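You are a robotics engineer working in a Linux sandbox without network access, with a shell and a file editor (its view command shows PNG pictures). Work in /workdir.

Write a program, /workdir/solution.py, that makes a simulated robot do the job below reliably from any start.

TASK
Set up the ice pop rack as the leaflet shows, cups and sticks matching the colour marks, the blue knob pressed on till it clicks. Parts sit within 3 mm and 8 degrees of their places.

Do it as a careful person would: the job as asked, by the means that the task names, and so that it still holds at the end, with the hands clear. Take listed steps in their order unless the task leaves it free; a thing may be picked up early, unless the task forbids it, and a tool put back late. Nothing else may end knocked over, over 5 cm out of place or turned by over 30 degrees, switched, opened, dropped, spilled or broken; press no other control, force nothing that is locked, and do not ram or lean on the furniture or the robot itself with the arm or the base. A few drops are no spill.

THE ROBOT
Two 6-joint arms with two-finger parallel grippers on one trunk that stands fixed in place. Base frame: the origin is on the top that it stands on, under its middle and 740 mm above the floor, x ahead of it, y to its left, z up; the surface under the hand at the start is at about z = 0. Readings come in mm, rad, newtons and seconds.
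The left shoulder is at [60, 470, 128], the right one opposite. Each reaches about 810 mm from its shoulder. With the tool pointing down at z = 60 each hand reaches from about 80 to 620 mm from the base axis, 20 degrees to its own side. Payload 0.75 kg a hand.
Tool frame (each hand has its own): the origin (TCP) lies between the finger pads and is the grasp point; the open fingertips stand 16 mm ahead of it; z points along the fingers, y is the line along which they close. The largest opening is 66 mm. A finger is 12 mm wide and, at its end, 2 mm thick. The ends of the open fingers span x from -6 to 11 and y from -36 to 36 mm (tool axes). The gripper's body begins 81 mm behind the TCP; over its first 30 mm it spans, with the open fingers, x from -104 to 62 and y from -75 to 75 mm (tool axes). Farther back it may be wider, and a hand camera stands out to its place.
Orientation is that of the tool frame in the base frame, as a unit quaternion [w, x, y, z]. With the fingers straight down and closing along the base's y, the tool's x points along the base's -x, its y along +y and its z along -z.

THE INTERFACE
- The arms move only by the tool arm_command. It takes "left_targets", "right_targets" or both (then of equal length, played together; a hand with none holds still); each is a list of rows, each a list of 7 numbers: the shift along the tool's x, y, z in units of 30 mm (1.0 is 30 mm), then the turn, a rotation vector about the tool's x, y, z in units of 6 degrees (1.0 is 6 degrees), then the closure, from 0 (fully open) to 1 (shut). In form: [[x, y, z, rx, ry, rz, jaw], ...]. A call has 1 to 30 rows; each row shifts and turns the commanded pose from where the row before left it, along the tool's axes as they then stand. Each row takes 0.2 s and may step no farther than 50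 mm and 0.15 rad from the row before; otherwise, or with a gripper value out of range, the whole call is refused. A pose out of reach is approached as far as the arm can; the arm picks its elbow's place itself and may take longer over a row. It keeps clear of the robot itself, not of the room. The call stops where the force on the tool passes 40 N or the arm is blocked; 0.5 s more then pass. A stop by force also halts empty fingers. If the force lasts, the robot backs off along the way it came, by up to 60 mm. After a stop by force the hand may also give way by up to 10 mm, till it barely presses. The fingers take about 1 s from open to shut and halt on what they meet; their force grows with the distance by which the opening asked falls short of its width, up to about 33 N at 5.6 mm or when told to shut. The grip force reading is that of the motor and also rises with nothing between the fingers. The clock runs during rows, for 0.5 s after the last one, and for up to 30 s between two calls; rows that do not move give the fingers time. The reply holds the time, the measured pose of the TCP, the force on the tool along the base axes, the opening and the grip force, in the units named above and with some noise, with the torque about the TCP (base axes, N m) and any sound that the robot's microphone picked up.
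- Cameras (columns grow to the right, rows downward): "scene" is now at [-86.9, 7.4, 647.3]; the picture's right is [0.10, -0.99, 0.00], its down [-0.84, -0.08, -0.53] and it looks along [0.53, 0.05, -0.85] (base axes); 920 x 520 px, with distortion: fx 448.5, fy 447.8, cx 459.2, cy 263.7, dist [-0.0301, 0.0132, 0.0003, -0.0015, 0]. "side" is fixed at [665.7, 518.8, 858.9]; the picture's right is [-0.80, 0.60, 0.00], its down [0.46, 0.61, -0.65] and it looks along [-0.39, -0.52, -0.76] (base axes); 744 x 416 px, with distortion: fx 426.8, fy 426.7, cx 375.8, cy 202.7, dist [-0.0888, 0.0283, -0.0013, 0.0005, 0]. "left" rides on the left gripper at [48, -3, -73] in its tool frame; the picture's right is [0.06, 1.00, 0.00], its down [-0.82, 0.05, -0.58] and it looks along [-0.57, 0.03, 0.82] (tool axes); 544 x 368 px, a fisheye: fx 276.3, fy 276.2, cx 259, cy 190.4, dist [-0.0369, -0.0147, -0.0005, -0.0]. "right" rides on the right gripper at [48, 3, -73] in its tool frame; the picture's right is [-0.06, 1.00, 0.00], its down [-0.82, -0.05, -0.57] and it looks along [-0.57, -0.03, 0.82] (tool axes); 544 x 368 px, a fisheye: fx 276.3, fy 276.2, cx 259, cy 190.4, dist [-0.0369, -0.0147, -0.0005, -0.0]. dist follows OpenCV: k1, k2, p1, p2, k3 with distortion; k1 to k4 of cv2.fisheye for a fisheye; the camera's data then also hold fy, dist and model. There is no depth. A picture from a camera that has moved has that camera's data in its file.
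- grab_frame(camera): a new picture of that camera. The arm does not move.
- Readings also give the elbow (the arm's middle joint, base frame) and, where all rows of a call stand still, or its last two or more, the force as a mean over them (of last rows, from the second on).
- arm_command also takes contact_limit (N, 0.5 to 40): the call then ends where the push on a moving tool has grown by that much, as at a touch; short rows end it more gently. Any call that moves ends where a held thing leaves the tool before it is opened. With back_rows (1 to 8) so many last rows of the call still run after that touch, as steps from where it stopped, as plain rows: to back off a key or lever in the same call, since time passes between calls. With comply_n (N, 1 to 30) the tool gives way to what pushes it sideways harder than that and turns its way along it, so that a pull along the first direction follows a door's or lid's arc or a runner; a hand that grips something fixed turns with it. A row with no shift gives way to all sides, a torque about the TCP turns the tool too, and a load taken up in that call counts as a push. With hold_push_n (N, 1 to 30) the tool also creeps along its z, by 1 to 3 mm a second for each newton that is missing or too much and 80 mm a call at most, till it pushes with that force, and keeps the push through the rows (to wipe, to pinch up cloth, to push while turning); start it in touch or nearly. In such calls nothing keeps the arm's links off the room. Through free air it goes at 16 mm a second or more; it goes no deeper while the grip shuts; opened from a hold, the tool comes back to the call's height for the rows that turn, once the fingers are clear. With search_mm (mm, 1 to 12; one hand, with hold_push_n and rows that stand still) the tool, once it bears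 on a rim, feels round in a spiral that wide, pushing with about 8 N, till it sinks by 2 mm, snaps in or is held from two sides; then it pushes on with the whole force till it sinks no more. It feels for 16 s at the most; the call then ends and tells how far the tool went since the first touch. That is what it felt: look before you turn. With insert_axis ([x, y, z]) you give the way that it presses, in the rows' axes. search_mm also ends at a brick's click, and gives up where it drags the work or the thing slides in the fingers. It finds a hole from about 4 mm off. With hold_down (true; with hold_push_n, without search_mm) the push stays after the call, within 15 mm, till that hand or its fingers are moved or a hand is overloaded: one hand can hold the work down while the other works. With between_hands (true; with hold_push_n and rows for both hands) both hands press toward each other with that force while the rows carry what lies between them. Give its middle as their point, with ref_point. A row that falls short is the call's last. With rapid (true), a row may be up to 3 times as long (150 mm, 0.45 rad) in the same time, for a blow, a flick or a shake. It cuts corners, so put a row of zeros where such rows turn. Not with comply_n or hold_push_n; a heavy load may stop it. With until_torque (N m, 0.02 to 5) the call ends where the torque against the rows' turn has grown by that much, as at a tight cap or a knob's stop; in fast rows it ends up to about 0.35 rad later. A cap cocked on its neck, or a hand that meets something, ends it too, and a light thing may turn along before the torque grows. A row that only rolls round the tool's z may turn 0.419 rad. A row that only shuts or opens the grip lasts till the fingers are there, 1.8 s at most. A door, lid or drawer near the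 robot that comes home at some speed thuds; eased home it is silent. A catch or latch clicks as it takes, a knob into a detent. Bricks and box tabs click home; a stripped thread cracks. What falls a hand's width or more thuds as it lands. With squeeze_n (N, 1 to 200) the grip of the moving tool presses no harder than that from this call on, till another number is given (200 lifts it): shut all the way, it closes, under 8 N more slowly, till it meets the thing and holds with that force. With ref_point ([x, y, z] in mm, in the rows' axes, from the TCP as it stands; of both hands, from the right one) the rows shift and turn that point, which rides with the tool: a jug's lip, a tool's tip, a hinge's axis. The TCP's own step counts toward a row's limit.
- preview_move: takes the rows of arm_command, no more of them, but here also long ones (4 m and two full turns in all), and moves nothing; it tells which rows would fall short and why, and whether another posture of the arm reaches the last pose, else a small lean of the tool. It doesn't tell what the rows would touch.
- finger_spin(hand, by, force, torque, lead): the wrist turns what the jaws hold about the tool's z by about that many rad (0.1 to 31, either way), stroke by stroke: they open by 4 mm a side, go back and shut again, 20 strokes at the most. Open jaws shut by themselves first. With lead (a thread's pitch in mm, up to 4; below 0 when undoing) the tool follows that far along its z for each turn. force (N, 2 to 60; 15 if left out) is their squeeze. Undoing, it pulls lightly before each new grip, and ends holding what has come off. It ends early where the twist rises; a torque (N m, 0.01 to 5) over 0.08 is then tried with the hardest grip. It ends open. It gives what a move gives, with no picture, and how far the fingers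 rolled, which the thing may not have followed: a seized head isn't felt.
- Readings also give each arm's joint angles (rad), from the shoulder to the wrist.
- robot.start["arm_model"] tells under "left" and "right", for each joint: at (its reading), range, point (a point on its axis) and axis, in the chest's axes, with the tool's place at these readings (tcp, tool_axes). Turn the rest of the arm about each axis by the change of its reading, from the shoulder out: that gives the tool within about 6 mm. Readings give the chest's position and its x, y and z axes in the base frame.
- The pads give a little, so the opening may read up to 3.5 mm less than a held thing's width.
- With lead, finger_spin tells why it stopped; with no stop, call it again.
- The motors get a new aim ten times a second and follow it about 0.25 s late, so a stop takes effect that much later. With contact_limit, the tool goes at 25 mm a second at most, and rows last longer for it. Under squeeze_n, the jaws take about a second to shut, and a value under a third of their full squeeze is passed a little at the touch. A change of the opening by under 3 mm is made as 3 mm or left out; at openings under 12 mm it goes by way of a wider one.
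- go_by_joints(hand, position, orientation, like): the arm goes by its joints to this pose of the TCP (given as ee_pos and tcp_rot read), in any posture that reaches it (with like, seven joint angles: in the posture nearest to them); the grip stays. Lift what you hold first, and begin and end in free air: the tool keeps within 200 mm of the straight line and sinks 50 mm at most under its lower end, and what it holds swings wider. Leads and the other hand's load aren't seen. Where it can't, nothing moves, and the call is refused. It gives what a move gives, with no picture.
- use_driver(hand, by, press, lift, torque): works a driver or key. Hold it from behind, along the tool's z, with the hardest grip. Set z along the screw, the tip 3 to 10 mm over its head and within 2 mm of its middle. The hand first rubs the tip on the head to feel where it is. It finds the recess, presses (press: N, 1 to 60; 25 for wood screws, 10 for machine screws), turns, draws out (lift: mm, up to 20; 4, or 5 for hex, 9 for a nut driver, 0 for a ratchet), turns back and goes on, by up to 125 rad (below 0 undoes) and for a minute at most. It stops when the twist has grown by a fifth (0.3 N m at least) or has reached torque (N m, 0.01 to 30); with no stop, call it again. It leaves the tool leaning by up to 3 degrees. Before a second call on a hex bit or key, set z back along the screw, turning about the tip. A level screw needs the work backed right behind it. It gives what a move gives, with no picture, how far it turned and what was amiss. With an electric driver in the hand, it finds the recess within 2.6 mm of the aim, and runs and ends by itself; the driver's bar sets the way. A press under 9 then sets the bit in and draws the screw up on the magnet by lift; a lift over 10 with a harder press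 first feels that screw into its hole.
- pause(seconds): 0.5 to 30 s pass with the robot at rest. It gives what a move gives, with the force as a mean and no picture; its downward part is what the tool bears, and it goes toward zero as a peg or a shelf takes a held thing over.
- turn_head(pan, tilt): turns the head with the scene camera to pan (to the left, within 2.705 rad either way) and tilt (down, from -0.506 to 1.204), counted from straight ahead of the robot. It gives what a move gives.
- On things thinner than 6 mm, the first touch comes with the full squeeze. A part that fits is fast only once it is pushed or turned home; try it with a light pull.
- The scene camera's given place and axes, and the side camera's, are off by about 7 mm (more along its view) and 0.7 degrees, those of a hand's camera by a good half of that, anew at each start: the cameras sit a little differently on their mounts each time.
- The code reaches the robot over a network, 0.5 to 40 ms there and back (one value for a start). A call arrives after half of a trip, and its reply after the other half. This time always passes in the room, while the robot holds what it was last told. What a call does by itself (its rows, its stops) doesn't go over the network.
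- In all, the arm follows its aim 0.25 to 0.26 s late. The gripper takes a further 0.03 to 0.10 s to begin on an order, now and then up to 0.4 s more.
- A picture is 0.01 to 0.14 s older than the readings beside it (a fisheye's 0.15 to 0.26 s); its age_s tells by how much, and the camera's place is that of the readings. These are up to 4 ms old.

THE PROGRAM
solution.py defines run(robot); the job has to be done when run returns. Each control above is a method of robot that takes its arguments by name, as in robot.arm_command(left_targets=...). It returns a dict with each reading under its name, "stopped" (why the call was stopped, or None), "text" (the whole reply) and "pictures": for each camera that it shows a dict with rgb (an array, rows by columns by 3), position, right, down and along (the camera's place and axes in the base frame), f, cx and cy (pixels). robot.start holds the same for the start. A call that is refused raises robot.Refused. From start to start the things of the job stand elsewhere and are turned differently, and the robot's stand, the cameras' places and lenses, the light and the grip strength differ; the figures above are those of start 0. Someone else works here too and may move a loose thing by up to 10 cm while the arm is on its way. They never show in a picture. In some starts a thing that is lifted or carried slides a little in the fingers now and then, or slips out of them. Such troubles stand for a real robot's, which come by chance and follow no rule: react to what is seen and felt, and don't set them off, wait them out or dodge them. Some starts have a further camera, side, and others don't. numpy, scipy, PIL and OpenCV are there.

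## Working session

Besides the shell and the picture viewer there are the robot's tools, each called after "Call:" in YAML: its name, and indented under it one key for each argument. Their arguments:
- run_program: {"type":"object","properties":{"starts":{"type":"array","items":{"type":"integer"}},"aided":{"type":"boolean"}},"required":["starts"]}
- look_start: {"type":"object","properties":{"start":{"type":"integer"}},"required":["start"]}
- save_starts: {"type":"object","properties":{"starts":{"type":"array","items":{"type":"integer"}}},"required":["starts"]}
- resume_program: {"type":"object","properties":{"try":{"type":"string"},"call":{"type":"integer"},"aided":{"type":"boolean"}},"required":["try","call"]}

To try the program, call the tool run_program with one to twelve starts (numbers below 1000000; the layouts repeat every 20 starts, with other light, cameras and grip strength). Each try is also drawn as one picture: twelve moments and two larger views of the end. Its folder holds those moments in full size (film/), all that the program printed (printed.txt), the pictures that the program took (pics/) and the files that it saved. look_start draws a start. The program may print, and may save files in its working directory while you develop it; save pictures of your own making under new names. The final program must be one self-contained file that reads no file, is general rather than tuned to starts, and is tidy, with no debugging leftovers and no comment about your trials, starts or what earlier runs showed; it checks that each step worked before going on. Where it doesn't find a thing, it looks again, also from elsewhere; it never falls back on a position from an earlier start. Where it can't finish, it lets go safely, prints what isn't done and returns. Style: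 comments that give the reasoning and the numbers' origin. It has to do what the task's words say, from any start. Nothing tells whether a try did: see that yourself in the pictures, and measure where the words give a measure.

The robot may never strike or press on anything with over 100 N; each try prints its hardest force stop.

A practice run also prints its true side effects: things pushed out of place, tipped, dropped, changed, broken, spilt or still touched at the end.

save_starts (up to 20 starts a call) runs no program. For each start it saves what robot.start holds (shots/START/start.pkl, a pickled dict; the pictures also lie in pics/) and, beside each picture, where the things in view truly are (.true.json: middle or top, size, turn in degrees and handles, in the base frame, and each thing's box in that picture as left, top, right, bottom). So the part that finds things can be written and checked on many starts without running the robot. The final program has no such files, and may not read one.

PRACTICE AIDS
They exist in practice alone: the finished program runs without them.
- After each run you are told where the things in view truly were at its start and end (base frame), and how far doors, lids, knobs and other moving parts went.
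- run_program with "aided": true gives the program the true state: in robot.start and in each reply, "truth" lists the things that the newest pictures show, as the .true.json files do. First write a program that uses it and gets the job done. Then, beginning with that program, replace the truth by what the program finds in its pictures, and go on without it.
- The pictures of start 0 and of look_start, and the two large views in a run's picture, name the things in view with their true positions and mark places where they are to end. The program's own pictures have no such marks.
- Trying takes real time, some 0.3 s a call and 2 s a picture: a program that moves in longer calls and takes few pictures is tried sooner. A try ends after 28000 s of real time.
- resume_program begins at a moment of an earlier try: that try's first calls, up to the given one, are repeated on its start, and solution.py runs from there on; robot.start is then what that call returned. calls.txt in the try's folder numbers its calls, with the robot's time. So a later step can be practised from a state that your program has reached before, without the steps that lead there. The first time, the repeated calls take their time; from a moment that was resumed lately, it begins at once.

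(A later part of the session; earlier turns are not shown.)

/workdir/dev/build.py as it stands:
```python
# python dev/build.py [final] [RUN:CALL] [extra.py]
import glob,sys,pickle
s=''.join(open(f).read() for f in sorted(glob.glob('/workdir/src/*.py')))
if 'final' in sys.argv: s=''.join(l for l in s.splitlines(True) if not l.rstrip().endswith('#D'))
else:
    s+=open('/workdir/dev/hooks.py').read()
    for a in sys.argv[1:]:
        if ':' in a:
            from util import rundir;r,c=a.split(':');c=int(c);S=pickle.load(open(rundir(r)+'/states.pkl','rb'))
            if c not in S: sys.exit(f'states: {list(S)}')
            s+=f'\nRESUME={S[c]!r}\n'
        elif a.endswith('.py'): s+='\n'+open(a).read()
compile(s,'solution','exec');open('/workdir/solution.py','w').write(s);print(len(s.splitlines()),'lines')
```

Call:
run_program:
  starts: [1,15]

```text
start 1: the program ran to its end; ended at 1078 s after 732 calls; force stops 0; side effects: none; picture: runs/037_start1/film.png
truly, at the start (base frame, mm): red ice pop cup middle [209.0, 390.0, 37.0], turned 65.0 degrees; red ice pop stick middle [247.0, -370.0, 48.0], turned -123.0 degrees; yellow ice pop cup middle [124.0, 175.0, 37.0], turned 30.0 degrees; yellow ice pop stick middle [478.0, -230.0, 48.0], turned -102.0 degrees; green ice pop cup middle [305.0, 396.0, 37.0], turned -47.0 degrees; green ice pop stick middle [303.0, -283.0, 48.0], turned -123.0 degrees; yellow ice pop cup middle [169.0, 261.0, 37.0], turned 73.0 degrees; yellow ice pop stick middle [275.0, -326.0, 48.0], turned -123.0 degrees; green ice pop cup middle [129.0, 78.0, 37.0], turned -172.0 degrees; green ice pop stick middle [457.0, -331.0, 48.0], turned -102.0 degrees; red ice pop cup middle [486.0, 11.0, 37.0], turned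 -59.0 degrees; red ice pop stick middle [468.0, -280.0, 48.0], turned -102.0 degrees; stick guide middle [237.0, -54.0, 18.0], turned -98.0 degrees; lock knob middle [111.0, 2.0, 13.0], turned 6.0 degrees; cup rest middle [385.0, 255.0, 33.0], turned -90.0 degrees; cup rest middle [270.0, 255.0, 33.0], turned -90.0 degrees
truly, at the end (base frame, mm): red ice pop cup middle [380.0, 57.0, 49.0], turned -90.0 degrees; red ice pop stick middle [379.0, -159.0, 80.0], turned -89.0 degrees; yellow ice pop cup middle [381.0, -82.0, 49.0], turned 91.0 degrees; yellow ice pop stick middle [379.0, 19.0, 80.0], turned -89.0 degrees; green ice pop cup middle [380.0, -17.0, 49.0], turned -90.0 degrees; green ice pop stick middle [380.0, -19.0, 80.0], turned -90.0 degrees; yellow ice pop cup middle [381.0, 20.0, 49.0], turned 90.0 degrees; yellow ice pop stick middle [378.0, -82.0, 80.0], turned -89.0 degrees; green ice pop cup middle [380.0, -120.0, 49.0], turned -90.0 degrees; green ice pop stick middle [378.0, -121.0, 80.0], turned -90.0 degrees; red ice pop cup middle [379.0, -159.0, 49.0], turned -90.0 degrees; red ice pop stick middle [380.0, 57.0, 80.0], turned 90.0 degrees; stick guide middle [379.0, -50.0, 90.0], turned -90.0 degrees; lock knob middle [380.0, -50.0, 108.0], turned 127.0 degrees; stick rest middle [275.0, -326.0, 31.0], turned -123.0 degrees; cup rest middle [270.0, 255.0, 33.0], turned -90.0 degrees
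The rack is set up.

start 15: the program ran to its end; ended at 1152 s after 755 calls; force stops 0; side effects: none; picture: runs/037_start15/film.png
truly, at the start (base frame, mm): red ice pop cup middle [464.0, 271.0, 37.0], turned 169.0 degrees; red ice pop stick middle [311.0, -310.0, 48.0], turned -91.0 degrees; yellow ice pop cup middle [74.0, 309.0, 37.0], turned -21.0 degrees; yellow ice pop stick middle [501.0, -209.0, 48.0], turned -84.0 degrees; green ice pop cup middle [128.0, 91.0, 37.0], turned 85.0 degrees; green ice pop stick middle [313.0, -206.0, 48.0], turned -91.0 degrees; yellow ice pop cup middle [103.0, 161.0, 37.0], turned 39.0 degrees; yellow ice pop stick middle [312.0, -258.0, 48.0], turned -91.0 degrees; green ice pop cup middle [472.0, 198.0, 37.0], turned 59.0 degrees; green ice pop stick middle [511.0, -313.0, 48.0], turned -84.0 degrees; red ice pop cup middle [143.0, 256.0, 37.0], turned -96.0 degrees; red ice pop stick middle [506.0, -261.0, 48.0], turned -84.0 degrees; stick guide middle [266.0, 31.0, 18.0], turned -89.0 degrees; lock knob middle [172.0, -239.0, 13.0], turned 107.0 degrees; stick rest middle [312.0, -258.0, 31.0], turned -91.0 degrees; wooden rest middle [266.0, 31.0, 7.0], turned -89.0 degrees
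truly, at the end (base frame, mm): red ice pop cup middle [380.0, 157.0, 49.0], turned 89.0 degrees; red ice pop stick middle [381.0, -60.0, 80.0], turned -89.0 degrees; yellow ice pop cup middle [379.0, 119.0, 49.0], turned -90.0 degrees; yellow ice pop stick middle [380.0, 119.0, 80.0], turned -91.0 degrees; green ice pop cup middle [379.0, -21.0, 49.0], turned 90.0 degrees; green ice pop stick middle [380.0, 81.0, 80.0], turned -91.0 degrees; yellow ice pop cup middle [379.0, 17.0, 49.0], turned 90.0 degrees; yellow ice pop stick middle [380.0, 17.0, 80.0], turned -90.0 degrees; green ice pop cup middle [380.0, 82.0, 49.0], turned 90.0 degrees; green ice pop stick middle [380.0, -20.0, 80.0], turned -90.0 degrees; red ice pop cup middle [380.0, -58.0, 49.0], turned -90.0 degrees; red ice pop stick middle [381.0, 158.0, 80.0], turned 90.0 degrees; stick guide middle [380.0, 49.0, 90.0], turned -90.0 degrees; lock knob middle [380.0, 50.0, 108.0], turned 66.0 degrees; cup rest middle [270.0, 355.0, 33.0], turned -90.0 degrees; cup rest middle [385.0, 355.0, 33.0], turned -90.0 degrees
The rack is set up.
```

```bash
cd /workdir; for s in 1 15; do grep "=====\|STRAY\|COVERED\|LET DOWN\|FAILED\|SQUARED\|stop\|SOUND\|hunt" runs/037_start$s/notes.txt | grep -v review | cut -c1-150; done; python dev/t_trouble.py 37
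```

```text
[18 48s] ===== the red cup [210.84 390.05  37.  ] 108 [('left', 52, 0, 1.2)]
[30 81s] LET DOWN
[46 104s] ===== the red cup [138.8  -78.86  37.27] 108 [('left', 52, 0, 2.2)]
[60 128s] LET DOWN
[77 152s] ===== the red cup [135.22 -79.22  37.52] 108 [('left', 52, 20, 2.6)]
[110 201s] ===== the yellow cup [170.91 261.26  35.44] 70 [('left', 52, 10, 1.5)]
[141 244s] ===== the green cup [307.38 393.4   37.05] 32 [('left', 52, 20, 1.7)]
[171 285s] ===== the yellow cup [124.82 175.43  34.98] -32 [('left', 52, 30, 3.4)]
[203 331s] ===== the green cup [129.75  77.53  33.52] -70 [('right', 52, 10, 1.6)]
[238 381s] ===== the red cup [482.43   6.92  36.99] -108 [('left', 52, 20, 0.6), ('right', 52, 0, 1.0)]
[257 417s] ===== the red cup [  89.94 -141.18   37.78] -108 [('right', 52, 0, 1.0)]
[288 459s] ===== the guide [233.8  -55.65  18.99] 0 [('right', 56, 0, 0.1)]
[322 505s] ===== the knob [108.21   1.14  15.35] 0 [('right', 26, 10, 0.0)]
[333 524s] LET DOWN
[352 551s] ===== the knob [253.17  66.8   12.01] 0 [('left', 26, -40, 3.1), ('right', 26, 20, 0.3)]
[371 583s] ===== the knob [109.9  140.88  15.95] 0 [('right', 26, 20, 0.3)]
[391 611s] SOUND ['heard: snap']
[397 619s] ===== the red stick [ 460.48 -282.72   47.99] 108 [('right', 24, 30, 1.5)]
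[408 641s] LET DOWN
[424 664s] ===== the red stick [79.84 59.21  6.  ] 108 [('left', 24, 60, 11.6)]
[436 692s] LET DOWN
[454 717s] ===== the red stick [87.25 52.76  6.  ] 108 [('left', 24, 50, 11.3)]
[491 775s] ===== the yellow stick [ 471.39 -232.04   49.37] 70 [('right', 24, 20, 0.7)]
[522 816s] ===== the green stick [ 296.96 -284.59   49.02] 32 [('right', 24, 10, 0.3)]
[581 884s] ===== the yellow stick [ 268.95 -327.75   48.3 ] -32 [('right', 24, 10, 0.2)]
[654 969s] ===== the green stick [ 449.46 -333.14   48.02] -70 [('right', 24, 10, 0.3)]
[685 1010s] ===== the red stick [ 240.93 -371.32   47.81] -108 [('right', 24, 10, 0.2)]
[18 48s] ===== the red cup [463.81 265.14  37.  ] 108 [('left', 52, 0, 1.0)]
[31 84s] LET DOWN
[46 106s] ===== the red cup [155.84 -61.28  37.52] 108 [('left', 52, 0, 1.3)]
[60 133s] LET DOWN
[75 155s] ===== the red cup [158.6  -61.    36.92] 108 [('left', 52, 20, 2.4)]
[110 207s] ===== the yellow cup [ 75.02 305.67  37.  ] 70 [('left', 52, 0, 1.1)]
[140 249s] ===== the green cup [470.45 192.01  37.2 ] 32 [('left', 52, 0, 1.1)]
[169 291s] ===== the yellow cup [102.7  156.85  36.99] -32 [('left', 52, 10, 1.6)]
[207 344s] ===== the green cup [127.95  86.72  35.09] -70 [('right', 52, 10, 1.2)]
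[239 389s] ===== the red cup [143.58 253.    35.49] -108 [('left', 52, 30, 2.6)]
[272 436s] ===== the guide [262.57  25.46  21.12] 0 [('left', 56, 10, 0.2)]
[310 487s] ===== the knob [ 168.6  -243.31   13.  ] 0 [('right', 26, 20, 0.5)]
[322 510s] LET DOWN
[341 537s] ===== the knob [ 185.33 -130.75   13.  ] 0 [('right', 26, 50, 4.1), ('left', 26, 10, 0.1)]
[367 586s] ===== the knob [111.04 138.26  16.84] 0 [('left', 26, 10, 0.1)]
[397 623s] SOUND ['heard: snap']
[403 631s] ===== the red stick [ 501.66 -266.47   47.99] 108 [('right', 24, 20, 0.7), ('left', 24, 20, 0.6)]
[414 653s] LET DOWN
[430 676s] ===== the red stick [ 67.51 -60.91   6.  ] 108 [('left', 24, 60, 11.6)]
[434 694s] ===== the red stick [  93.2  -131.66    3.45] 108 [('right', 24, 50, 9.5), ('left', 24, 10, 0.2)]
[446 724s] LET DOWN
[464 750s] ===== the red stick [ 87.51 -62.42   6.  ] 108 [('left', 24, -50, 13.1)]
[500 813s] ===== the yellow stick [ 500.4  -215.44   45.4 ] 70 [('right', 24, 10, 0.4), ('left', 24, 20, 1.0)]
[534 860s] ===== the yellow stick [377.76 -26.89  82.06] 70 [('left', 24, 20, 1.0)]
[566 904s] ===== the green stick [ 309.67 -210.74   48.71] 32 [('right', 24, 30, 2.4)]
[596 946s] ===== the yellow stick [ 307.3  -262.33   48.7 ] -32 [('right', 24, 20, 0.7)]
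[642 1004s] ===== the green stick [ 505.02 -317.33   48.05] -70 [('right', 24, 10, 0.4)]
[680 1053s] ===== the red stick [ 306.55 -313.34   48.25] -108 [('right', 24, 10, 0.3)]
# 037_start1 21 stages 5 held back [732 1078s]
   [18 48s] the red cup [210.84 390.05 37. ] 108 [('left', 52, 0, 1.2)]
          NOT TAKEN: seen off by [-1.19 -2.34 -0.04 -0.57 -0.13 1.34] | seen off by [-0.04 -0.52 -0.22 0.31 -0.08 0.69] | at grasp [ 0.4 0.12 0.28 0.05 -0.41 0.28] | width 50.70 [ 0.35 0.12 0.58 0.08 -0.26 0.33]
   [46 104s] the red cup [138.8 -78.86 37.27] 108 [('left', 52, 0, 2.2)]
          NOT TAKEN: seen off by [ 0.27 0.1 0.27 -1.27 0.03 0.35] | seen off by [-0.2 0.28 -0.39 -0.23 -0.09 0.13] | at grasp [ 1.51 -0.51 0.58 -0.32 -0.25 0.18] | width 50.70 [ 1.78 -1.18 0.09 -0.21 -0.13 0.39]
   [322 505s] the knob [108.21 1.14 15.35] 0 [('right', 26, 10, 0.0)]
          NOT TAKEN: seen off by [-0.7 1.09 0.83 -0.19 0.04 -0. ] | seen off by [-0.23 -0.45 -0.95 -0.48 0.08 -0. ] | at grasp [ 0.07 0.87 1.15 0.1 -0.03 -0.02] | width 24.20 [ 0.16 0.87 1.25 0.11 -0.02 -0.1 ]
   [397 619s] the red stick [ 460.48 -282.72 47.99] 108 [('right', 24, 30, 1.5)]
          NOT TAKEN: seen off by [-2.39 0.18 1.95 0.27 0.13 -0.22] | seen off by [-0.2 -0.51 -0.68 0.19 -0.16 0.6 ] | at grasp [-1.23 0.14 -0.3 -0.1 0.16 -0.13] | width 22.90 [-1.77 -0.14 -0.49 -0.06 0.33 -0.18]
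   [424 664s] the red stick [79.84 59.21 6. ] 108 [('left', 24, 60, 11.6)]
          NOT TAKEN: seen off by [-0.3 0.26 -0.76 5.92 0.74 -0.51] | seen off by [-0.32 -0.04 0.26 -0.09 0.01 0.03] | at grasp [-0.18 -0.31 0.5 -0.28 0.28 -0.06] | width 22.90 [ 0.84 0.35 0.19 -0.02 -0.08 -0.02]
   [581 884s] the yellow stick [ 268.95 -327.75 48.3 ] -32 [('right', 24, 10, 0.2)]
          held back 3 times
# 037_start15 22 stages 3 held back [755 1152s]
   [18 48s] the red cup [463.81 265.14 37. ] 108 [('left', 52, 0, 1.0)]
          NOT TAKEN: seen off by [-0.2 -0.7 1.53 -1.51 0.22 -0.4 ] | seen off by [ 0.1 0.21 -0.01 0.88 0.05 -0.06] | at grasp [-1.59 -1.15 -0.27 0.18 0.01 -0.31] | width 50.80 [-1.6 -1.26 0.93 0.17 0.01 -0.32]
   [46 106s] the red cup [155.84 -61.28 37.52] 108 [('left', 52, 0, 1.3)]
          NOT TAKEN: seen off by [ 1.02 1.23 -2.64 -1.29 -0.3 0.15] | seen off by [ 0.44 0.12 -0.21 0.1 0.01 -0.02] | at grasp [-2.81 -0.16 2.98 0.04 -0.06 -0.54] | width 50.80 [-2.45 -1.31 0.43 -0.41 -0.07 -0.27]
   [310 487s] the knob [ 168.6 -243.31 13. ] 0 [('right', 26, 20, 0.5)]
          NOT TAKEN: seen off by [ 3.07 -0.22 1.16 -0.44 -0.15 0. ] | seen off by [-0.19 -0.13 -0.09 -0.23 -0.09 0. ] | at grasp [ 0.28 -0.61 0.4 0.25 -0. -0.33] | width 24.10 [-0.3 -0.6 0.7 0.23 -0.01 -0.22]
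   [403 631s] the red stick [ 501.66 -266.47 47.99] 108 [('right', 24, 20, 0.7), ('left', 24, 20, 0.6)]
          NOT TAKEN: seen off by [ 0.29 0.52 -0.75 0.34 -0.16 -0.71] | seen off by [ 0.03 -0.28 0.39 0.21 -0.14 0.99] | at grasp [-0.63 1.18 -0.07 0.17 -0.15 0.44] | width 22.90 [-0.74 0.48 -0.06 -0.09 -0.01 -0.03]
   [430 676s] the red stick [ 67.51 -60.91 6. ] 108 [('left', 24, 60, 11.6)]
          NOT TAKEN: seen off by [-65.23 -2.38 23.19 -0.2 5.09 -0.12]
   [434 694s] the red stick [ 93.2 -131.66 3.45] 108 [('right', 24, 50, 9.5), ('left', 24, 10, 0.2)]
          NOT TAKEN: seen off by [ 2.98 1.75 -2.54 0.2 0.04 0.14] | seen off by [ 0.27 -0.39 -0.09 0.13 -0.06 0.02] | at grasp [ 0.31 -0.74 -0.46 0.02 0.14 -0.18] | width 22.90 [ 0.78 -1.07 0.07 0.1 -0.11 0.03]
```

```bash
cd /workdir; python dev/build.py final; awk 'length>120' solution.py; grep -n "note(\|#D\|show(\|show_world\|dev_\|self.route\|self.last" solution.py; python -m pyflakes solution.py 2>/dev/null; cp solution.py dev/final_b.py
```

```text
2186 lines
```

Call:
run_program:
  starts: [160,161,163,165,166,169,171,173,174,176,178,179]

```text
start 160: the program ran to its end; ended at 772 s after 532 calls; force stops 0; side effects: none; picture: runs/038_start160/film.png
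truly, at the start (base frame, mm): red ice pop cup middle [451.0, 313.0, 37.0], turned -137.0 degrees; red ice pop stick middle [272.0, -384.0, 48.0], turned -85.0 degrees; yellow ice pop cup middle [302.0, 429.0, 37.0], turned -114.0 degrees; yellow ice pop stick middle [386.0, -274.0, 48.0], turned -74.0 degrees; green ice pop cup middle [188.0, 78.0, 37.0], turned -176.0 degrees; green ice pop stick middle [264.0, -280.0, 48.0], turned -85.0 degrees; yellow ice pop cup middle [441.0, 155.0, 37.0], turned -13.0 degrees; yellow ice pop stick middle [268.0, -332.0, 48.0], turned -85.0 degrees; green ice pop cup middle [75.0, 130.0, 37.0], turned 174.0 degrees; green ice pop stick middle [415.0, -374.0, 48.0], turned -74.0 degrees; red ice pop cup middle [426.0, -13.0, 37.0], turned 140.0 degrees; red ice pop stick middle [401.0, -324.0, 48.0], turned -74.0 degrees; stick guide middle [174.0, -119.0, 18.0], turned -91.0 degrees; lock knob middle [406.0, -128.0, 13.0], turned -142.0 degrees; stick rest middle [268.0, -332.0, 31.0], turned -85.0 degrees; stick rest middle [401.0, -324.0, 31.0], turned -74.0 degrees
truly, at the end (base frame, mm): red ice pop cup middle [329.0, 58.0, 49.0], turned 90.0 degrees; red ice pop stick middle [330.0, -158.0, 80.0], turned -90.0 degrees; yellow ice pop cup middle [329.0, 19.0, 49.0], turned 89.0 degrees; yellow ice pop stick middle [329.0, 20.0, 80.0], turned -90.0 degrees; green ice pop cup middle [330.0, -121.0, 49.0], turned -90.0 degrees; green ice pop stick middle [330.0, -17.0, 80.0], turned -90.0 degrees; yellow ice pop cup middle [329.0, -82.0, 49.0], turned -90.0 degrees; yellow ice pop stick middle [330.0, -82.0, 80.0], turned -90.0 degrees; green ice pop cup middle [330.0, -18.0, 49.0], turned 89.0 degrees; green ice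 pop stick middle [329.0, -120.0, 80.0], turned 89.0 degrees; red ice pop cup middle [330.0, -158.0, 49.0], turned 90.0 degrees; red ice pop stick middle [330.0, 60.0, 80.0], turned -90.0 degrees; stick guide middle [330.0, -49.0, 90.0], turned -90.0 degrees; lock knob middle [330.0, -50.0, 108.0], turned 107.0 degrees; stick rest middle [269.0, -331.0, 31.0], turned -86.0 degrees; stick rest middle [401.0, -324.0, 31.0], turned -74.0 degrees
The rack is set up.

start 161: the program ran to its end; ended at 767 s after 524 calls; force stops 0; side effects: none; picture: runs/038_start161/film.png
truly, at the start (base frame, mm): red ice pop cup middle [209.0, 390.0, 37.0], turned 65.0 degrees; red ice pop stick middle [247.0, -370.0, 48.0], turned -123.0 degrees; yellow ice pop cup middle [124.0, 175.0, 37.0], turned 30.0 degrees; yellow ice pop stick middle [478.0, -230.0, 48.0], turned -102.0 degrees; green ice pop cup middle [305.0, 396.0, 37.0], turned -47.0 degrees; green ice pop stick middle [303.0, -283.0, 48.0], turned -123.0 degrees; yellow ice pop cup middle [169.0, 261.0, 37.0], turned 73.0 degrees; yellow ice pop stick middle [275.0, -326.0, 48.0], turned -123.0 degrees; green ice pop cup middle [129.0, 78.0, 37.0], turned -172.0 degrees; green ice pop stick middle [457.0, -331.0, 48.0], turned -102.0 degrees; red ice pop cup middle [486.0, 11.0, 37.0], turned -59.0 degrees; red ice pop stick middle [468.0, -280.0, 48.0], turned -102.0 degrees; stick guide middle [237.0, -54.0, 18.0], turned -98.0 degrees; lock knob middle [111.0, 2.0, 13.0], turned 6.0 degrees; cup rest middle [270.0, 255.0, 33.0], turned -90.0 degrees; cup rest middle [385.0, 255.0, 33.0], turned -90.0 degrees
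truly, at the end (base frame, mm): red ice pop cup middle [379.0, 58.0, 49.0], turned 91.0 degrees; red ice pop stick middle [378.0, -159.0, 80.0], turned -90.0 degrees; yellow ice pop cup middle [380.0, -83.0, 49.0], turned 90.0 degrees; yellow ice pop stick middle [379.0, 19.0, 80.0], turned -88.0 degrees; green ice pop cup middle [381.0, -19.0, 49.0], turned -90.0 degrees; green ice pop stick middle [379.0, -19.0, 80.0], turned -91.0 degrees; yellow ice pop cup middle [381.0, 19.0, 49.0], turned 90.0 degrees; yellow ice pop stick middle [379.0, -84.0, 80.0], turned -91.0 degrees; green ice pop cup middle [380.0, -120.0, 49.0], turned -91.0 degrees; green ice pop stick middle [378.0, -122.0, 80.0], turned -90.0 degrees; red ice pop cup middle [379.0, -159.0, 49.0], turned -90.0 degrees; red ice pop stick middle [378.0, 57.0, 80.0], turned -90.0 degrees; stick guide middle [379.0, -51.0, 90.0], turned -90.0 degrees; lock knob middle [380.0, -50.0, 108.0], turned -40.0 degrees; stick rest middle [275.0, -326.0, 31.0], turned -123.0 degrees; cup rest middle [270.0, 255.0, 33.0], turned -90.0 degrees
The rack is set up.

start 163: the program ran to its end; ended at 861 s after 578 calls; force stops 0; side effects: none; picture: runs/038_start163/film.png
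truly, at the start (base frame, mm): red ice pop cup middle [195.0, 329.0, 37.0], turned 173.0 degrees; red ice pop stick middle [253.0, -317.0, 48.0], turned -111.0 degrees; yellow ice pop cup middle [153.0, 166.0, 37.0], turned -55.0 degrees; yellow ice pop stick middle [548.0, -204.0, 48.0], turned -105.0 degrees; green ice pop cup middle [485.0, 44.0, 37.0], turned -133.0 degrees; green ice pop stick middle [290.0, -220.0, 48.0], turned -111.0 degrees; yellow ice pop cup middle [454.0, 241.0, 13.0], turned 36.0 degrees; yellow ice pop stick middle [272.0, -269.0, 48.0], turned -111.0 degrees; green ice pop cup middle [475.0, 361.0, 37.0], turned 72.0 degrees; green ice pop stick middle [521.0, -304.0, 48.0], turned -105.0 degrees; red ice pop cup middle [52.0, 151.0, 37.0], turned -28.0 degrees; red ice pop stick middle [534.0, -254.0, 48.0], turned -105.0 degrees; stick guide middle [274.0, 15.0, 18.0], turned -89.0 degrees; lock knob middle [417.0, -162.0, 13.0], turned -159.0 degrees; stick rest middle [272.0, -269.0, 31.0], turned -111.0 degrees; wooden rest middle [274.0, 15.0, 7.0], turned -89.0 degrees
truly, at the end (base frame, mm): red ice pop cup middle [379.0, 158.0, 49.0], turned 90.0 degrees; red ice pop stick middle [380.0, -59.0, 80.0], turned -90.0 degrees; yellow ice pop cup middle [380.0, 18.0, 49.0], turned -90.0 degrees; yellow ice pop stick middle [380.0, 119.0, 80.0], turned -90.0 degrees; green ice pop cup middle [380.0, -20.0, 49.0], turned -91.0 degrees; green ice pop stick middle [380.0, 82.0, 80.0], turned -89.0 degrees; yellow ice pop cup middle [380.0, 119.0, 49.0], turned 90.0 degrees; yellow ice pop stick middle [381.0, 17.0, 80.0], turned -89.0 degrees; green ice pop cup middle [380.0, 82.0, 49.0], turned -90.0 degrees; green ice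 pop stick middle [380.0, -21.0, 80.0], turned -90.0 degrees; red ice pop cup middle [380.0, -58.0, 49.0], turned 90.0 degrees; red ice pop stick middle [380.0, 157.0, 80.0], turned -90.0 degrees; stick guide middle [380.0, 49.0, 90.0], turned -90.0 degrees; lock knob middle [380.0, 50.0, 108.0], turned -136.0 degrees; cup rest middle [270.0, 355.0, 33.0], turned -90.0 degrees; cup rest middle [385.0, 355.0, 33.0], turned -90.0 degrees
The rack is set up.

start 165: the program ran to its end; ended at 786 s after 544 calls; force stops 0; side effects: none; picture: runs/038_start165/film.png
truly, at the start (base frame, mm): red ice pop cup middle [128.0, 89.0, 37.0], turned 120.0 degrees; red ice pop stick middle [289.0, -338.0, 48.0], turned -79.0 degrees; yellow ice pop cup middle [486.0, 125.0, 37.0], turned 2.0 degrees; yellow ice pop stick middle [416.0, -301.0, 48.0], turned -78.0 degrees; green ice pop cup middle [311.0, 434.0, 37.0], turned -157.0 degrees; green ice pop stick middle [269.0, -236.0, 48.0], turned -79.0 degrees; yellow ice pop cup middle [586.0, 212.0, 37.0], turned -157.0 degrees; yellow ice pop stick middle [279.0, -287.0, 48.0], turned -79.0 degrees; green ice pop cup middle [184.0, 251.0, 41.0], turned -107.0 degrees; green ice pop stick middle [438.0, -403.0, 48.0], turned -78.0 degrees; red ice pop cup middle [157.0, -101.0, 37.0], turned -166.0 degrees; red ice pop stick middle [427.0, -352.0, 48.0], turned -78.0 degrees; stick guide middle [242.0, -28.0, 18.0], turned -83.0 degrees; lock knob middle [465.0, -139.0, 13.0], turned 104.0 degrees; wooden rest middle [242.0, -28.0, 7.0], turned -83.0 degrees; stick rest middle [279.0, -287.0, 31.0], turned -79.0 degrees
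truly, at the end (base frame, mm): red ice pop cup middle [381.0, 57.0, 49.0], turned 89.0 degrees; red ice pop stick middle [380.0, 58.0, 80.0], turned 89.0 degrees; yellow ice pop cup middle [380.0, -82.0, 49.0], turned -90.0 degrees; yellow ice pop stick middle [380.0, -83.0, 80.0], turned -90.0 degrees; green ice pop cup middle [381.0, -18.0, 49.0], turned 89.0 degrees; green ice pop stick middle [380.0, -19.0, 80.0], turned -88.0 degrees; yellow ice pop cup middle [380.0, 19.0, 49.0], turned 90.0 degrees; yellow ice pop stick middle [380.0, 20.0, 80.0], turned -88.0 degrees; green ice pop cup middle [379.0, -120.0, 49.0], turned -90.0 degrees; green ice pop stick middle [380.0, -119.0, 80.0], turned 90.0 degrees; red ice pop cup middle [380.0, -159.0, 49.0], turned -90.0 degrees; red ice pop stick middle [379.0, -157.0, 80.0], turned -89.0 degrees; stick guide middle [380.0, -50.0, 90.0], turned -90.0 degrees; lock knob middle [380.0, -50.0, 108.0], turned -9.0 degrees; stick rest middle [278.0, -288.0, 31.0], turned -79.0 degrees; stick rest middle [426.0, -352.0, 31.0], turned -78.0 degrees
The rack is set up.

start 166: the program ran to its end; ended at 843 s after 608 calls; force stops 0; side effects: none; picture: runs/038_start166/film.png
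truly, at the start (base frame, mm): red ice pop cup middle [526.0, 404.0, 37.0], turned 178.0 degrees; red ice pop stick middle [232.0, -337.0, 48.0], turned -114.0 degrees; yellow ice pop cup middle [145.0, 314.0, 37.0], turned -122.0 degrees; yellow ice pop stick middle [465.0, -266.0, 48.0], turned -107.0 degrees; green ice pop cup middle [463.0, -133.0, 37.0], turned 7.0 degrees; green ice pop stick middle [275.0, -243.0, 48.0], turned -114.0 degrees; yellow ice pop cup middle [72.0, 136.0, 37.0], turned -35.0 degrees; yellow ice pop stick middle [253.0, -290.0, 48.0], turned -114.0 degrees; green ice pop cup middle [464.0, 3.0, 37.0], turned 144.0 degrees; green ice pop stick middle [434.0, -366.0, 48.0], turned -107.0 degrees; red ice pop cup middle [204.0, 394.0, 37.0], turned -113.0 degrees; red ice pop stick middle [449.0, -316.0, 48.0], turned -107.0 degrees; stick guide middle [243.0, -5.0, 18.0], turned -81.0 degrees; lock knob middle [565.0, -378.0, 13.0], turned 30.0 degrees; stick rest middle [253.0, -290.0, 31.0], turned -114.0 degrees; cup rest middle [385.0, 255.0, 33.0], turned -90.0 degrees
truly, at the end (base frame, mm): red ice pop cup middle [381.0, 58.0, 49.0], turned 90.0 degrees; red ice pop stick middle [380.0, -158.0, 80.0], turned -89.0 degrees; yellow ice pop cup middle [381.0, 20.0, 49.0], turned -90.0 degrees; yellow ice pop stick middle [379.0, 20.0, 80.0], turned -90.0 degrees; green ice pop cup middle [379.0, -121.0, 49.0], turned 90.0 degrees; green ice pop stick middle [380.0, -18.0, 80.0], turned -89.0 degrees; yellow ice pop cup middle [381.0, -82.0, 49.0], turned -90.0 degrees; yellow ice pop stick middle [379.0, -81.0, 80.0], turned -90.0 degrees; green ice pop cup middle [380.0, -18.0, 49.0], turned 89.0 degrees; green ice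 pop stick middle [379.0, -120.0, 80.0], turned -90.0 degrees; red ice pop cup middle [380.0, -158.0, 49.0], turned -90.0 degrees; red ice pop stick middle [380.0, 59.0, 80.0], turned -87.0 degrees; stick guide middle [380.0, -49.0, 90.0], turned -90.0 degrees; lock knob middle [380.0, -50.0, 108.0], turned 75.0 degrees; stick rest middle [252.0, -290.0, 31.0], turned -115.0 degrees; cup rest middle [270.0, 255.0, 33.0], turned -90.0 degrees
The rack is set up.

start 169: the program ran to its end; ended at 746 s after 502 calls; force stops 0; side effects: none; picture: runs/038_start169/film.png
truly, at the start (base frame, mm): red ice pop cup middle [83.0, 85.0, 37.0], turned 33.0 degrees; red ice pop stick middle [239.0, -385.0, 48.0], turned -89.0 degrees; yellow ice pop cup middle [155.0, 364.0, 37.0], turned 123.0 degrees; yellow ice pop stick middle [433.0, -297.0, 48.0], turned -91.0 degrees; green ice pop cup middle [152.0, -94.0, 37.0], turned 174.0 degrees; green ice pop stick middle [237.0, -281.0, 48.0], turned -89.0 degrees; yellow ice pop cup middle [478.0, 397.0, 37.0], turned 152.0 degrees; yellow ice pop stick middle [238.0, -333.0, 48.0], turned -89.0 degrees; green ice pop cup middle [191.0, 204.0, 37.0], turned -1.0 degrees; green ice pop stick middle [431.0, -401.0, 48.0], turned -91.0 degrees; red ice pop cup middle [458.0, -62.0, 37.0], turned 109.0 degrees; red ice pop stick middle [432.0, -349.0, 48.0], turned -91.0 degrees; stick guide middle [267.0, -6.0, 18.0], turned -90.0 degrees; lock knob middle [494.0, -465.0, 13.0], turned 60.0 degrees; cup rest middle [270.0, 255.0, 33.0], turned -90.0 degrees; wooden rest middle [267.0, -6.0, 7.0], turned -90.0 degrees
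truly, at the end (base frame, mm): red ice pop cup middle [380.0, 58.0, 49.0], turned -90.0 degrees; red ice pop stick middle [381.0, -159.0, 80.0], turned -90.0 degrees; yellow ice pop cup middle [381.0, -83.0, 49.0], turned 90.0 degrees; yellow ice pop stick middle [382.0, 20.0, 80.0], turned -90.0 degrees; green ice pop cup middle [381.0, -121.0, 49.0], turned -90.0 degrees; green ice pop stick middle [381.0, -18.0, 80.0], turned -90.0 degrees; yellow ice pop cup middle [381.0, 20.0, 49.0], turned 89.0 degrees; yellow ice pop stick middle [382.0, -83.0, 80.0], turned -90.0 degrees; green ice pop cup middle [380.0, -18.0, 49.0], turned -92.0 degrees; green ice pop stick middle [382.0, -121.0, 80.0], turned -90.0 degrees; red ice pop cup middle [380.0, -158.0, 49.0], turned 90.0 degrees; red ice pop stick middle [380.0, 58.0, 80.0], turned -90.0 degrees; stick guide middle [381.0, -51.0, 90.0], turned -90.0 degrees; lock knob middle [380.0, -50.0, 108.0], turned 128.0 degrees; stick rest middle [238.0, -333.0, 31.0], turned -88.0 degrees; stick rest middle [432.0, -349.0, 31.0], turned -91.0 degrees
The rack is set up.

start 171: the program ran to its end; ended at 811 s after 542 calls; force stops 0; side effects: none; picture: runs/038_start171/film.png
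truly, at the start (base frame, mm): red ice pop cup middle [361.0, 136.0, 38.0], turned -92.0 degrees; red ice pop stick middle [277.0, -380.0, 48.0], turned -103.0 degrees; yellow ice pop cup middle [346.0, 454.0, 37.0], turned -71.0 degrees; yellow ice pop stick middle [413.0, -334.0, 48.0], turned -75.0 degrees; green ice pop cup middle [485.0, -15.0, 37.0], turned -123.0 degrees; green ice pop stick middle [301.0, -279.0, 48.0], turned -103.0 degrees; yellow ice pop cup middle [160.0, 338.0, 37.0], turned -178.0 degrees; yellow ice pop stick middle [289.0, -330.0, 48.0], turned -103.0 degrees; green ice pop cup middle [121.0, 116.0, 37.0], turned 56.0 degrees; green ice pop stick middle [440.0, -435.0, 48.0], turned -75.0 degrees; red ice pop cup middle [471.0, 139.0, 37.0], turned 165.0 degrees; red ice pop stick middle [426.0, -385.0, 48.0], turned -75.0 degrees; stick guide middle [263.0, -65.0, 18.0], turned -95.0 degrees; lock knob middle [488.0, -110.0, 13.0], turned -147.0 degrees; stick rest middle [426.0, -385.0, 31.0], turned -75.0 degrees; stick rest middle [289.0, -330.0, 31.0], turned -103.0 degrees
truly, at the end (base frame, mm): red ice pop cup middle [380.0, -159.0, 49.0], turned 90.0 degrees; red ice pop stick middle [379.0, 58.0, 80.0], turned -90.0 degrees; yellow ice pop cup middle [380.0, 20.0, 49.0], turned -90.0 degrees; yellow ice pop stick middle [378.0, -82.0, 80.0], turned -91.0 degrees; green ice pop cup middle [380.0, -121.0, 49.0], turned -90.0 degrees; green ice pop stick middle [378.0, -18.0, 80.0], turned -90.0 degrees; yellow ice pop cup middle [379.0, -81.0, 49.0], turned -90.0 degrees; yellow ice pop stick middle [379.0, 19.0, 80.0], turned -89.0 degrees; green ice pop cup middle [381.0, -18.0, 49.0], turned 90.0 degrees; green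 ice pop stick middle [380.0, -121.0, 80.0], turned 90.0 degrees; red ice pop cup middle [380.0, 59.0, 49.0], turned 90.0 degrees; red ice pop stick middle [379.0, -160.0, 80.0], turned 90.0 degrees; stick guide middle [379.0, -51.0, 90.0], turned -90.0 degrees; lock knob middle [380.0, -50.0, 108.0], turned 144.0 degrees; stick rest middle [285.0, -329.0, 31.0], turned -103.0 degrees; stick rest middle [426.0, -384.0, 31.0], turned -75.0 degrees
The rack is set up.

start 173: the program ran to its end; ended at 814 s after 581 calls; force stops 0; side effects: none; picture: runs/038_start173/film.png
truly, at the start (base frame, mm): red ice pop cup middle [460.0, -166.0, 37.0], turned 76.0 degrees; red ice pop stick middle [246.0, -496.0, 48.0], turned -113.0 degrees; yellow ice pop cup middle [287.0, 185.0, 41.0], turned -95.0 degrees; yellow ice pop stick middle [468.0, -432.0, 48.0], turned -94.0 degrees; green ice pop cup middle [132.0, 87.0, 37.0], turned -82.0 degrees; green ice pop stick middle [287.0, -401.0, 48.0], turned -113.0 degrees; yellow ice pop cup middle [137.0, 250.0, 37.0], turned 120.0 degrees; yellow ice pop stick middle [266.0, -448.0, 48.0], turned -113.0 degrees; green ice pop cup middle [81.0, -69.0, 37.0], turned 99.0 degrees; green ice pop stick middle [460.0, -536.0, 48.0], turned -94.0 degrees; red ice pop cup middle [482.0, 27.0, 37.0], turned -142.0 degrees; red ice pop stick middle [464.0, -484.0, 48.0], turned -94.0 degrees; stick guide middle [278.0, -169.0, 18.0], turned -93.0 degrees; lock knob middle [196.0, -227.0, 13.0], turned -176.0 degrees; stick rest middle [266.0, -448.0, 31.0], turned -113.0 degrees; stick rest middle [464.0, -484.0, 31.0], turned -94.0 degrees
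truly, at the end (base frame, mm): red ice pop cup middle [379.0, -258.0, 49.0], turned 90.0 degrees; red ice pop stick middle [381.0, -258.0, 80.0], turned -90.0 degrees; yellow ice pop cup middle [381.0, -182.0, 49.0], turned -90.0 degrees; yellow ice pop stick middle [381.0, -81.0, 80.0], turned -87.0 degrees; green ice pop cup middle [381.0, -118.0, 49.0], turned -90.0 degrees; green ice pop stick middle [380.0, -119.0, 80.0], turned -88.0 degrees; yellow ice pop cup middle [381.0, -81.0, 49.0], turned 90.0 degrees; yellow ice pop stick middle [381.0, -182.0, 80.0], turned -89.0 degrees; green ice pop cup middle [380.0, -221.0, 49.0], turned 90.0 degrees; green ice pop stick middle [380.0, -221.0, 80.0], turned 90.0 degrees; red ice pop cup middle [379.0, -42.0, 49.0], turned -90.0 degrees; red ice pop stick middle [380.0, -42.0, 80.0], turned -88.0 degrees; stick guide middle [380.0, -151.0, 90.0], turned -90.0 degrees; lock knob middle [380.0, -150.0, 108.0], turned 161.0 degrees; stick rest middle [266.0, -448.0, 31.0], turned -113.0 degrees; stick rest middle [463.0, -484.0, 31.0], turned -94.0 degrees
The rack is set up.

start 174: the program ran to its end; ended at 850 s after 598 calls; force stops 0; side effects: none; picture: runs/038_start174/film.png
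truly, at the start (base frame, mm): red ice pop cup middle [446.0, 42.0, 37.0], turned -46.0 degrees; red ice pop stick middle [277.0, -347.0, 48.0], turned -90.0 degrees; yellow ice pop cup middle [485.0, 421.0, 37.0], turned 11.0 degrees; yellow ice pop stick middle [410.0, -211.0, 48.0], turned -80.0 degrees; green ice pop cup middle [421.0, 247.0, 37.0], turned -13.0 degrees; green ice pop stick middle [277.0, -243.0, 48.0], turned -90.0 degrees; yellow ice pop cup middle [408.0, 544.0, 37.0], turned 175.0 degrees; yellow ice pop stick middle [277.0, -295.0, 48.0], turned -90.0 degrees; green ice pop cup middle [91.0, 83.0, 37.0], turned -2.0 degrees; green ice pop stick middle [428.0, -314.0, 48.0], turned -80.0 degrees; red ice pop cup middle [8.0, 277.0, 37.0], turned -49.0 degrees; red ice pop stick middle [419.0, -263.0, 48.0], turned -80.0 degrees; stick guide middle [214.0, 15.0, 18.0], turned -87.0 degrees; lock knob middle [110.0, -60.0, 13.0], turned 59.0 degrees; stick rest middle [419.0, -263.0, 31.0], turned -80.0 degrees; stick rest middle [277.0, -295.0, 31.0], turned -90.0 degrees
truly, at the end (base frame, mm): red ice pop cup middle [331.0, -59.0, 49.0], turned -90.0 degrees; red ice pop stick middle [328.0, -60.0, 80.0], turned -90.0 degrees; yellow ice pop cup middle [329.0, 19.0, 49.0], turned -90.0 degrees; yellow ice pop stick middle [330.0, 119.0, 80.0], turned -89.0 degrees; green ice pop cup middle [331.0, 82.0, 49.0], turned -90.0 degrees; green ice pop stick middle [329.0, 81.0, 80.0], turned -88.0 degrees; yellow ice pop cup middle [330.0, 120.0, 49.0], turned 90.0 degrees; yellow ice pop stick middle [330.0, 17.0, 80.0], turned -91.0 degrees; green ice pop cup middle [331.0, -19.0, 49.0], turned -90.0 degrees; green ice pop stick middle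 [328.0, -21.0, 80.0], turned -90.0 degrees; red ice pop cup middle [330.0, 158.0, 49.0], turned -90.0 degrees; red ice pop stick middle [329.0, 156.0, 80.0], turned -90.0 degrees; stick guide middle [329.0, 49.0, 90.0], turned -90.0 degrees; lock knob middle [330.0, 50.0, 108.0], turned 84.0 degrees; cup rest middle [220.0, 355.0, 33.0], turned -90.0 degrees; cup rest middle [335.0, 355.0, 33.0], turned -90.0 degrees
The rack is set up.

start 176: the program ran to its end; ended at 976 s after 690 calls; force stops 0; side effects: none; picture: runs/038_start176/film.png
truly, at the start (base frame, mm): red ice pop cup middle [483.0, 229.0, 37.0], turned -80.0 degrees; red ice pop stick middle [227.0, -319.0, 48.0], turned -91.0 degrees; yellow ice pop cup middle [166.0, 257.0, 37.0], turned 28.0 degrees; yellow ice pop stick middle [540.0, -176.0, 48.0], turned -87.0 degrees; green ice pop cup middle [465.0, -77.0, 37.0], turned -169.0 degrees; green ice pop stick middle [229.0, -215.0, 48.0], turned -91.0 degrees; yellow ice pop cup middle [489.0, 329.0, 37.0], turned -2.0 degrees; yellow ice pop stick middle [228.0, -267.0, 48.0], turned -91.0 degrees; green ice pop cup middle [469.0, 481.0, 37.0], turned 113.0 degrees; green ice pop stick middle [546.0, -280.0, 48.0], turned -87.0 degrees; red ice pop cup middle [154.0, 161.0, 37.0], turned -116.0 degrees; red ice pop stick middle [543.0, -228.0, 48.0], turned -87.0 degrees; stick guide middle [255.0, 50.0, 18.0], turned -90.0 degrees; lock knob middle [320.0, -32.0, 13.0], turned 8.0 degrees; wooden rest middle [255.0, 50.0, 7.0], turned -90.0 degrees; cup rest middle [270.0, 355.0, 33.0], turned -90.0 degrees
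truly, at the end (base frame, mm): red ice pop cup middle [380.0, 159.0, 49.0], turned -90.0 degrees; red ice pop stick middle [381.0, -59.0, 80.0], turned -89.0 degrees; yellow ice pop cup middle [380.0, 18.0, 49.0], turned 89.0 degrees; yellow ice pop stick middle [380.0, 119.0, 80.0], turned -90.0 degrees; green ice pop cup middle [380.0, -20.0, 49.0], turned -90.0 degrees; green ice pop stick middle [380.0, 82.0, 80.0], turned -91.0 degrees; yellow ice pop cup middle [381.0, 119.0, 49.0], turned -90.0 degrees; yellow ice pop stick middle [380.0, 17.0, 80.0], turned -92.0 degrees; green ice pop cup middle [381.0, 82.0, 49.0], turned 90.0 degrees; green ice pop stick middle [380.0, -21.0, 80.0], turned -90.0 degrees; red ice pop cup middle [380.0, -58.0, 49.0], turned -89.0 degrees; red ice pop stick middle [380.0, 157.0, 80.0], turned -90.0 degrees; stick guide middle [381.0, 50.0, 90.0], turned -90.0 degrees; lock knob middle [380.0, 50.0, 108.0], turned -36.0 degrees; cup rest middle [270.0, 355.0, 33.0], turned -90.0 degrees; cup rest middle [385.0, 355.0, 33.0], turned -90.0 degrees
The rack is set up.

start 178: the program ran to its end; ended at 877 s after 614 calls; force stops 2, the hardest at 40 N; side effects: none; picture: runs/038_start178/film.png
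truly, at the start (base frame, mm): red ice pop cup middle [479.0, 366.0, 37.0], turned -19.0 degrees; red ice pop stick middle [326.0, -325.0, 48.0], turned -78.0 degrees; yellow ice pop cup middle [127.0, 155.0, 37.0], turned -27.0 degrees; yellow ice pop stick middle [429.0, -213.0, 48.0], turned -89.0 degrees; green ice pop cup middle [261.0, 510.0, 37.0], turned 83.0 degrees; green ice pop stick middle [305.0, -223.0, 48.0], turned -78.0 degrees; yellow ice pop cup middle [506.0, 138.0, 37.0], turned 108.0 degrees; yellow ice pop stick middle [315.0, -274.0, 48.0], turned -78.0 degrees; green ice pop cup middle [149.0, 281.0, 37.0], turned 172.0 degrees; green ice pop stick middle [430.0, -317.0, 48.0], turned -89.0 degrees; red ice pop cup middle [413.0, 234.0, 38.0], turned 96.0 degrees; red ice pop stick middle [429.0, -265.0, 48.0], turned -89.0 degrees; stick guide middle [251.0, 67.0, 18.0], turned -91.0 degrees; lock knob middle [165.0, -213.0, 13.0], turned -177.0 degrees; stick rest middle [315.0, -274.0, 31.0], turned -78.0 degrees; wooden rest middle [251.0, 67.0, 7.0], turned -91.0 degrees
truly, at the end (base frame, mm): red ice pop cup middle [379.0, 158.0, 49.0], turned -90.0 degrees; red ice pop stick middle [379.0, -57.0, 80.0], turned -90.0 degrees; yellow ice pop cup middle [380.0, 121.0, 49.0], turned -90.0 degrees; yellow ice pop stick middle [380.0, 121.0, 80.0], turned -90.0 degrees; green ice pop cup middle [381.0, 82.0, 49.0], turned -90.0 degrees; green ice pop stick middle [379.0, 83.0, 80.0], turned -91.0 degrees; yellow ice pop cup middle [379.0, 18.0, 49.0], turned 90.0 degrees; yellow ice pop stick middle [379.0, 19.0, 80.0], turned -90.0 degrees; green ice pop cup middle [379.0, -21.0, 49.0], turned 90.0 degrees; green ice pop stick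 middle [379.0, -20.0, 80.0], turned -90.0 degrees; red ice pop cup middle [381.0, -58.0, 49.0], turned -90.0 degrees; red ice pop stick middle [380.0, 159.0, 80.0], turned -89.0 degrees; stick guide middle [380.0, 50.0, 90.0], turned -90.0 degrees; lock knob middle [380.0, 50.0, 108.0], turned -132.0 degrees; cup rest middle [270.0, 355.0, 33.0], turned -90.0 degrees; cup rest middle [385.0, 355.0, 33.0], turned -90.0 degrees
The rack is set up.

start 179: the program ran to its end; ended at 851 s after 589 calls; force stops 0; side effects: none; picture: runs/038_start179/film.png
truly, at the start (base frame, mm): red ice pop cup middle [493.0, 225.0, 37.0], turned -144.0 degrees; red ice pop stick middle [325.0, -341.0, 48.0], turned -81.0 degrees; yellow ice pop cup middle [123.0, 13.0, 37.0], turned -12.0 degrees; yellow ice pop stick middle [473.0, -246.0, 48.0], turned -98.0 degrees; green ice pop cup middle [450.0, 116.0, 37.0], turned -110.0 degrees; green ice pop stick middle [309.0, -238.0, 48.0], turned -81.0 degrees; yellow ice pop cup middle [191.0, 301.0, 37.0], turned -5.0 degrees; yellow ice pop stick middle [317.0, -290.0, 48.0], turned -81.0 degrees; green ice pop cup middle [230.0, 466.0, 37.0], turned 34.0 degrees; green ice pop stick middle [458.0, -349.0, 48.0], turned -98.0 degrees; red ice pop cup middle [143.0, 218.0, 37.0], turned -18.0 degrees; red ice pop stick middle [465.0, -297.0, 48.0], turned -98.0 degrees; stick guide middle [244.0, 20.0, 18.0], turned -94.0 degrees; lock knob middle [503.0, 3.0, 13.0], turned -123.0 degrees; stick rest middle [317.0, -290.0, 31.0], turned -81.0 degrees; wooden rest middle [244.0, 20.0, 7.0], turned -94.0 degrees
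truly, at the end (base frame, mm): red ice pop cup middle [380.0, 108.0, 49.0], turned 91.0 degrees; red ice pop stick middle [379.0, -109.0, 80.0], turned -90.0 degrees; yellow ice pop cup middle [381.0, -31.0, 49.0], turned -90.0 degrees; yellow ice pop stick middle [380.0, 69.0, 80.0], turned -92.0 degrees; green ice pop cup middle [380.0, -70.0, 49.0], turned 90.0 degrees; green ice pop stick middle [380.0, 31.0, 80.0], turned -90.0 degrees; yellow ice pop cup middle [380.0, 70.0, 49.0], turned -91.0 degrees; yellow ice pop stick middle [380.0, -32.0, 80.0], turned -90.0 degrees; green ice pop cup middle [379.0, 32.0, 49.0], turned -90.0 degrees; green ice pop stick middle [380.0, -70.0, 80.0], turned -90.0 degrees; red ice pop cup middle [380.0, -108.0, 49.0], turned 89.0 degrees; red ice pop stick middle [379.0, 107.0, 80.0], turned -88.0 degrees; stick guide middle [380.0, 0.0, 90.0], turned -90.0 degrees; lock knob middle [380.0, 0.0, 108.0], turned -144.0 degrees; cup rest middle [270.0, 305.0, 33.0], turned -90.0 degrees; stick rest middle [315.0, -290.0, 31.0], turned -81.0 degrees
The rack is set up.
```

```bash
cd /workdir; grep -n -B6 -A4 go_by_joints runs/038_start178/calls.txt | tail -50; ls runs/038_start178 runs/038_start178/pics | head -20; cat dev/pics.py
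```

```text
1:1 0.8 s go_by_joints
2-2 4.2 s arm_command
3:3 5.0 s go_by_joints
4-4 8.7 s arm_command
5-5 8.8 s grab_frame
6-6 20.1 s arm_command
7-7 20.2 s grab_frame
--
275-275 424.8 s arm_command
276-276 425.6 s arm_command
277-277 426.3 s arm_command
278-278 427.2 s arm_command
279-279 428.0 s arm_command
280-280 429.4 s arm_command
281:281 430.2 s go_by_joints
282-282 432.3 s arm_command
283-283 433.7 s arm_command
284-284 435.0 s arm_command
285-285 436.2 s arm_command
--
291-291 442.3 s arm_command
292-292 443.0 s arm_command
293-293 443.8 s arm_command
294-294 444.6 s arm_command
295-295 445.4 s arm_command
296-296 446.4 s arm_command
297:297 447.2 s go_by_joints
298-298 448.5 s arm_command
299-299 448.6 s grab_frame
300-300 453.4 s arm_command
301-301 453.4 s grab_frame
runs/038_start178:
calls.txt
film
film.png
pics
printed.txt
solution.py

runs/038_start178/pics:
000_left.json
000_left.png
000_right.json
000_right.png
000_scene.json
000_scene.png
000_side.json
000_side.png
006_scene.json
006_scene.png
009_left.json
# python pics.py RUNDIR cols scale name... -> /tmp/a.png of a run's own pictures
import sys,cv2,numpy as np,glob
d,cols,k=sys.argv[1],int(sys.argv[2]),float(sys.argv[3]);ims=[]
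for a in sys.argv[4:]:
    f=glob.glob(f'/workdir/runs/{d}/pics/{int(a):03d}_*.png')[0];im=cv2.imread(f)
    if 'scene' not in f: im=im[::-1,::-1]
    im=cv2.resize(im,(int(544*k),int(368*k)),interpolation=cv2.INTER_AREA).copy();cv2.putText(im,f.split('/')[-1][:-4],(5,16),0,.5,(255,255,255),2);ims.append(im)
while len(ims)%cols: ims.append(ims[0]*0)
cv2.imwrite('/tmp/a.png',np.vstack([np.hstack(ims[i:i+cols]) for i in range(0,len(ims),cols)]))
```

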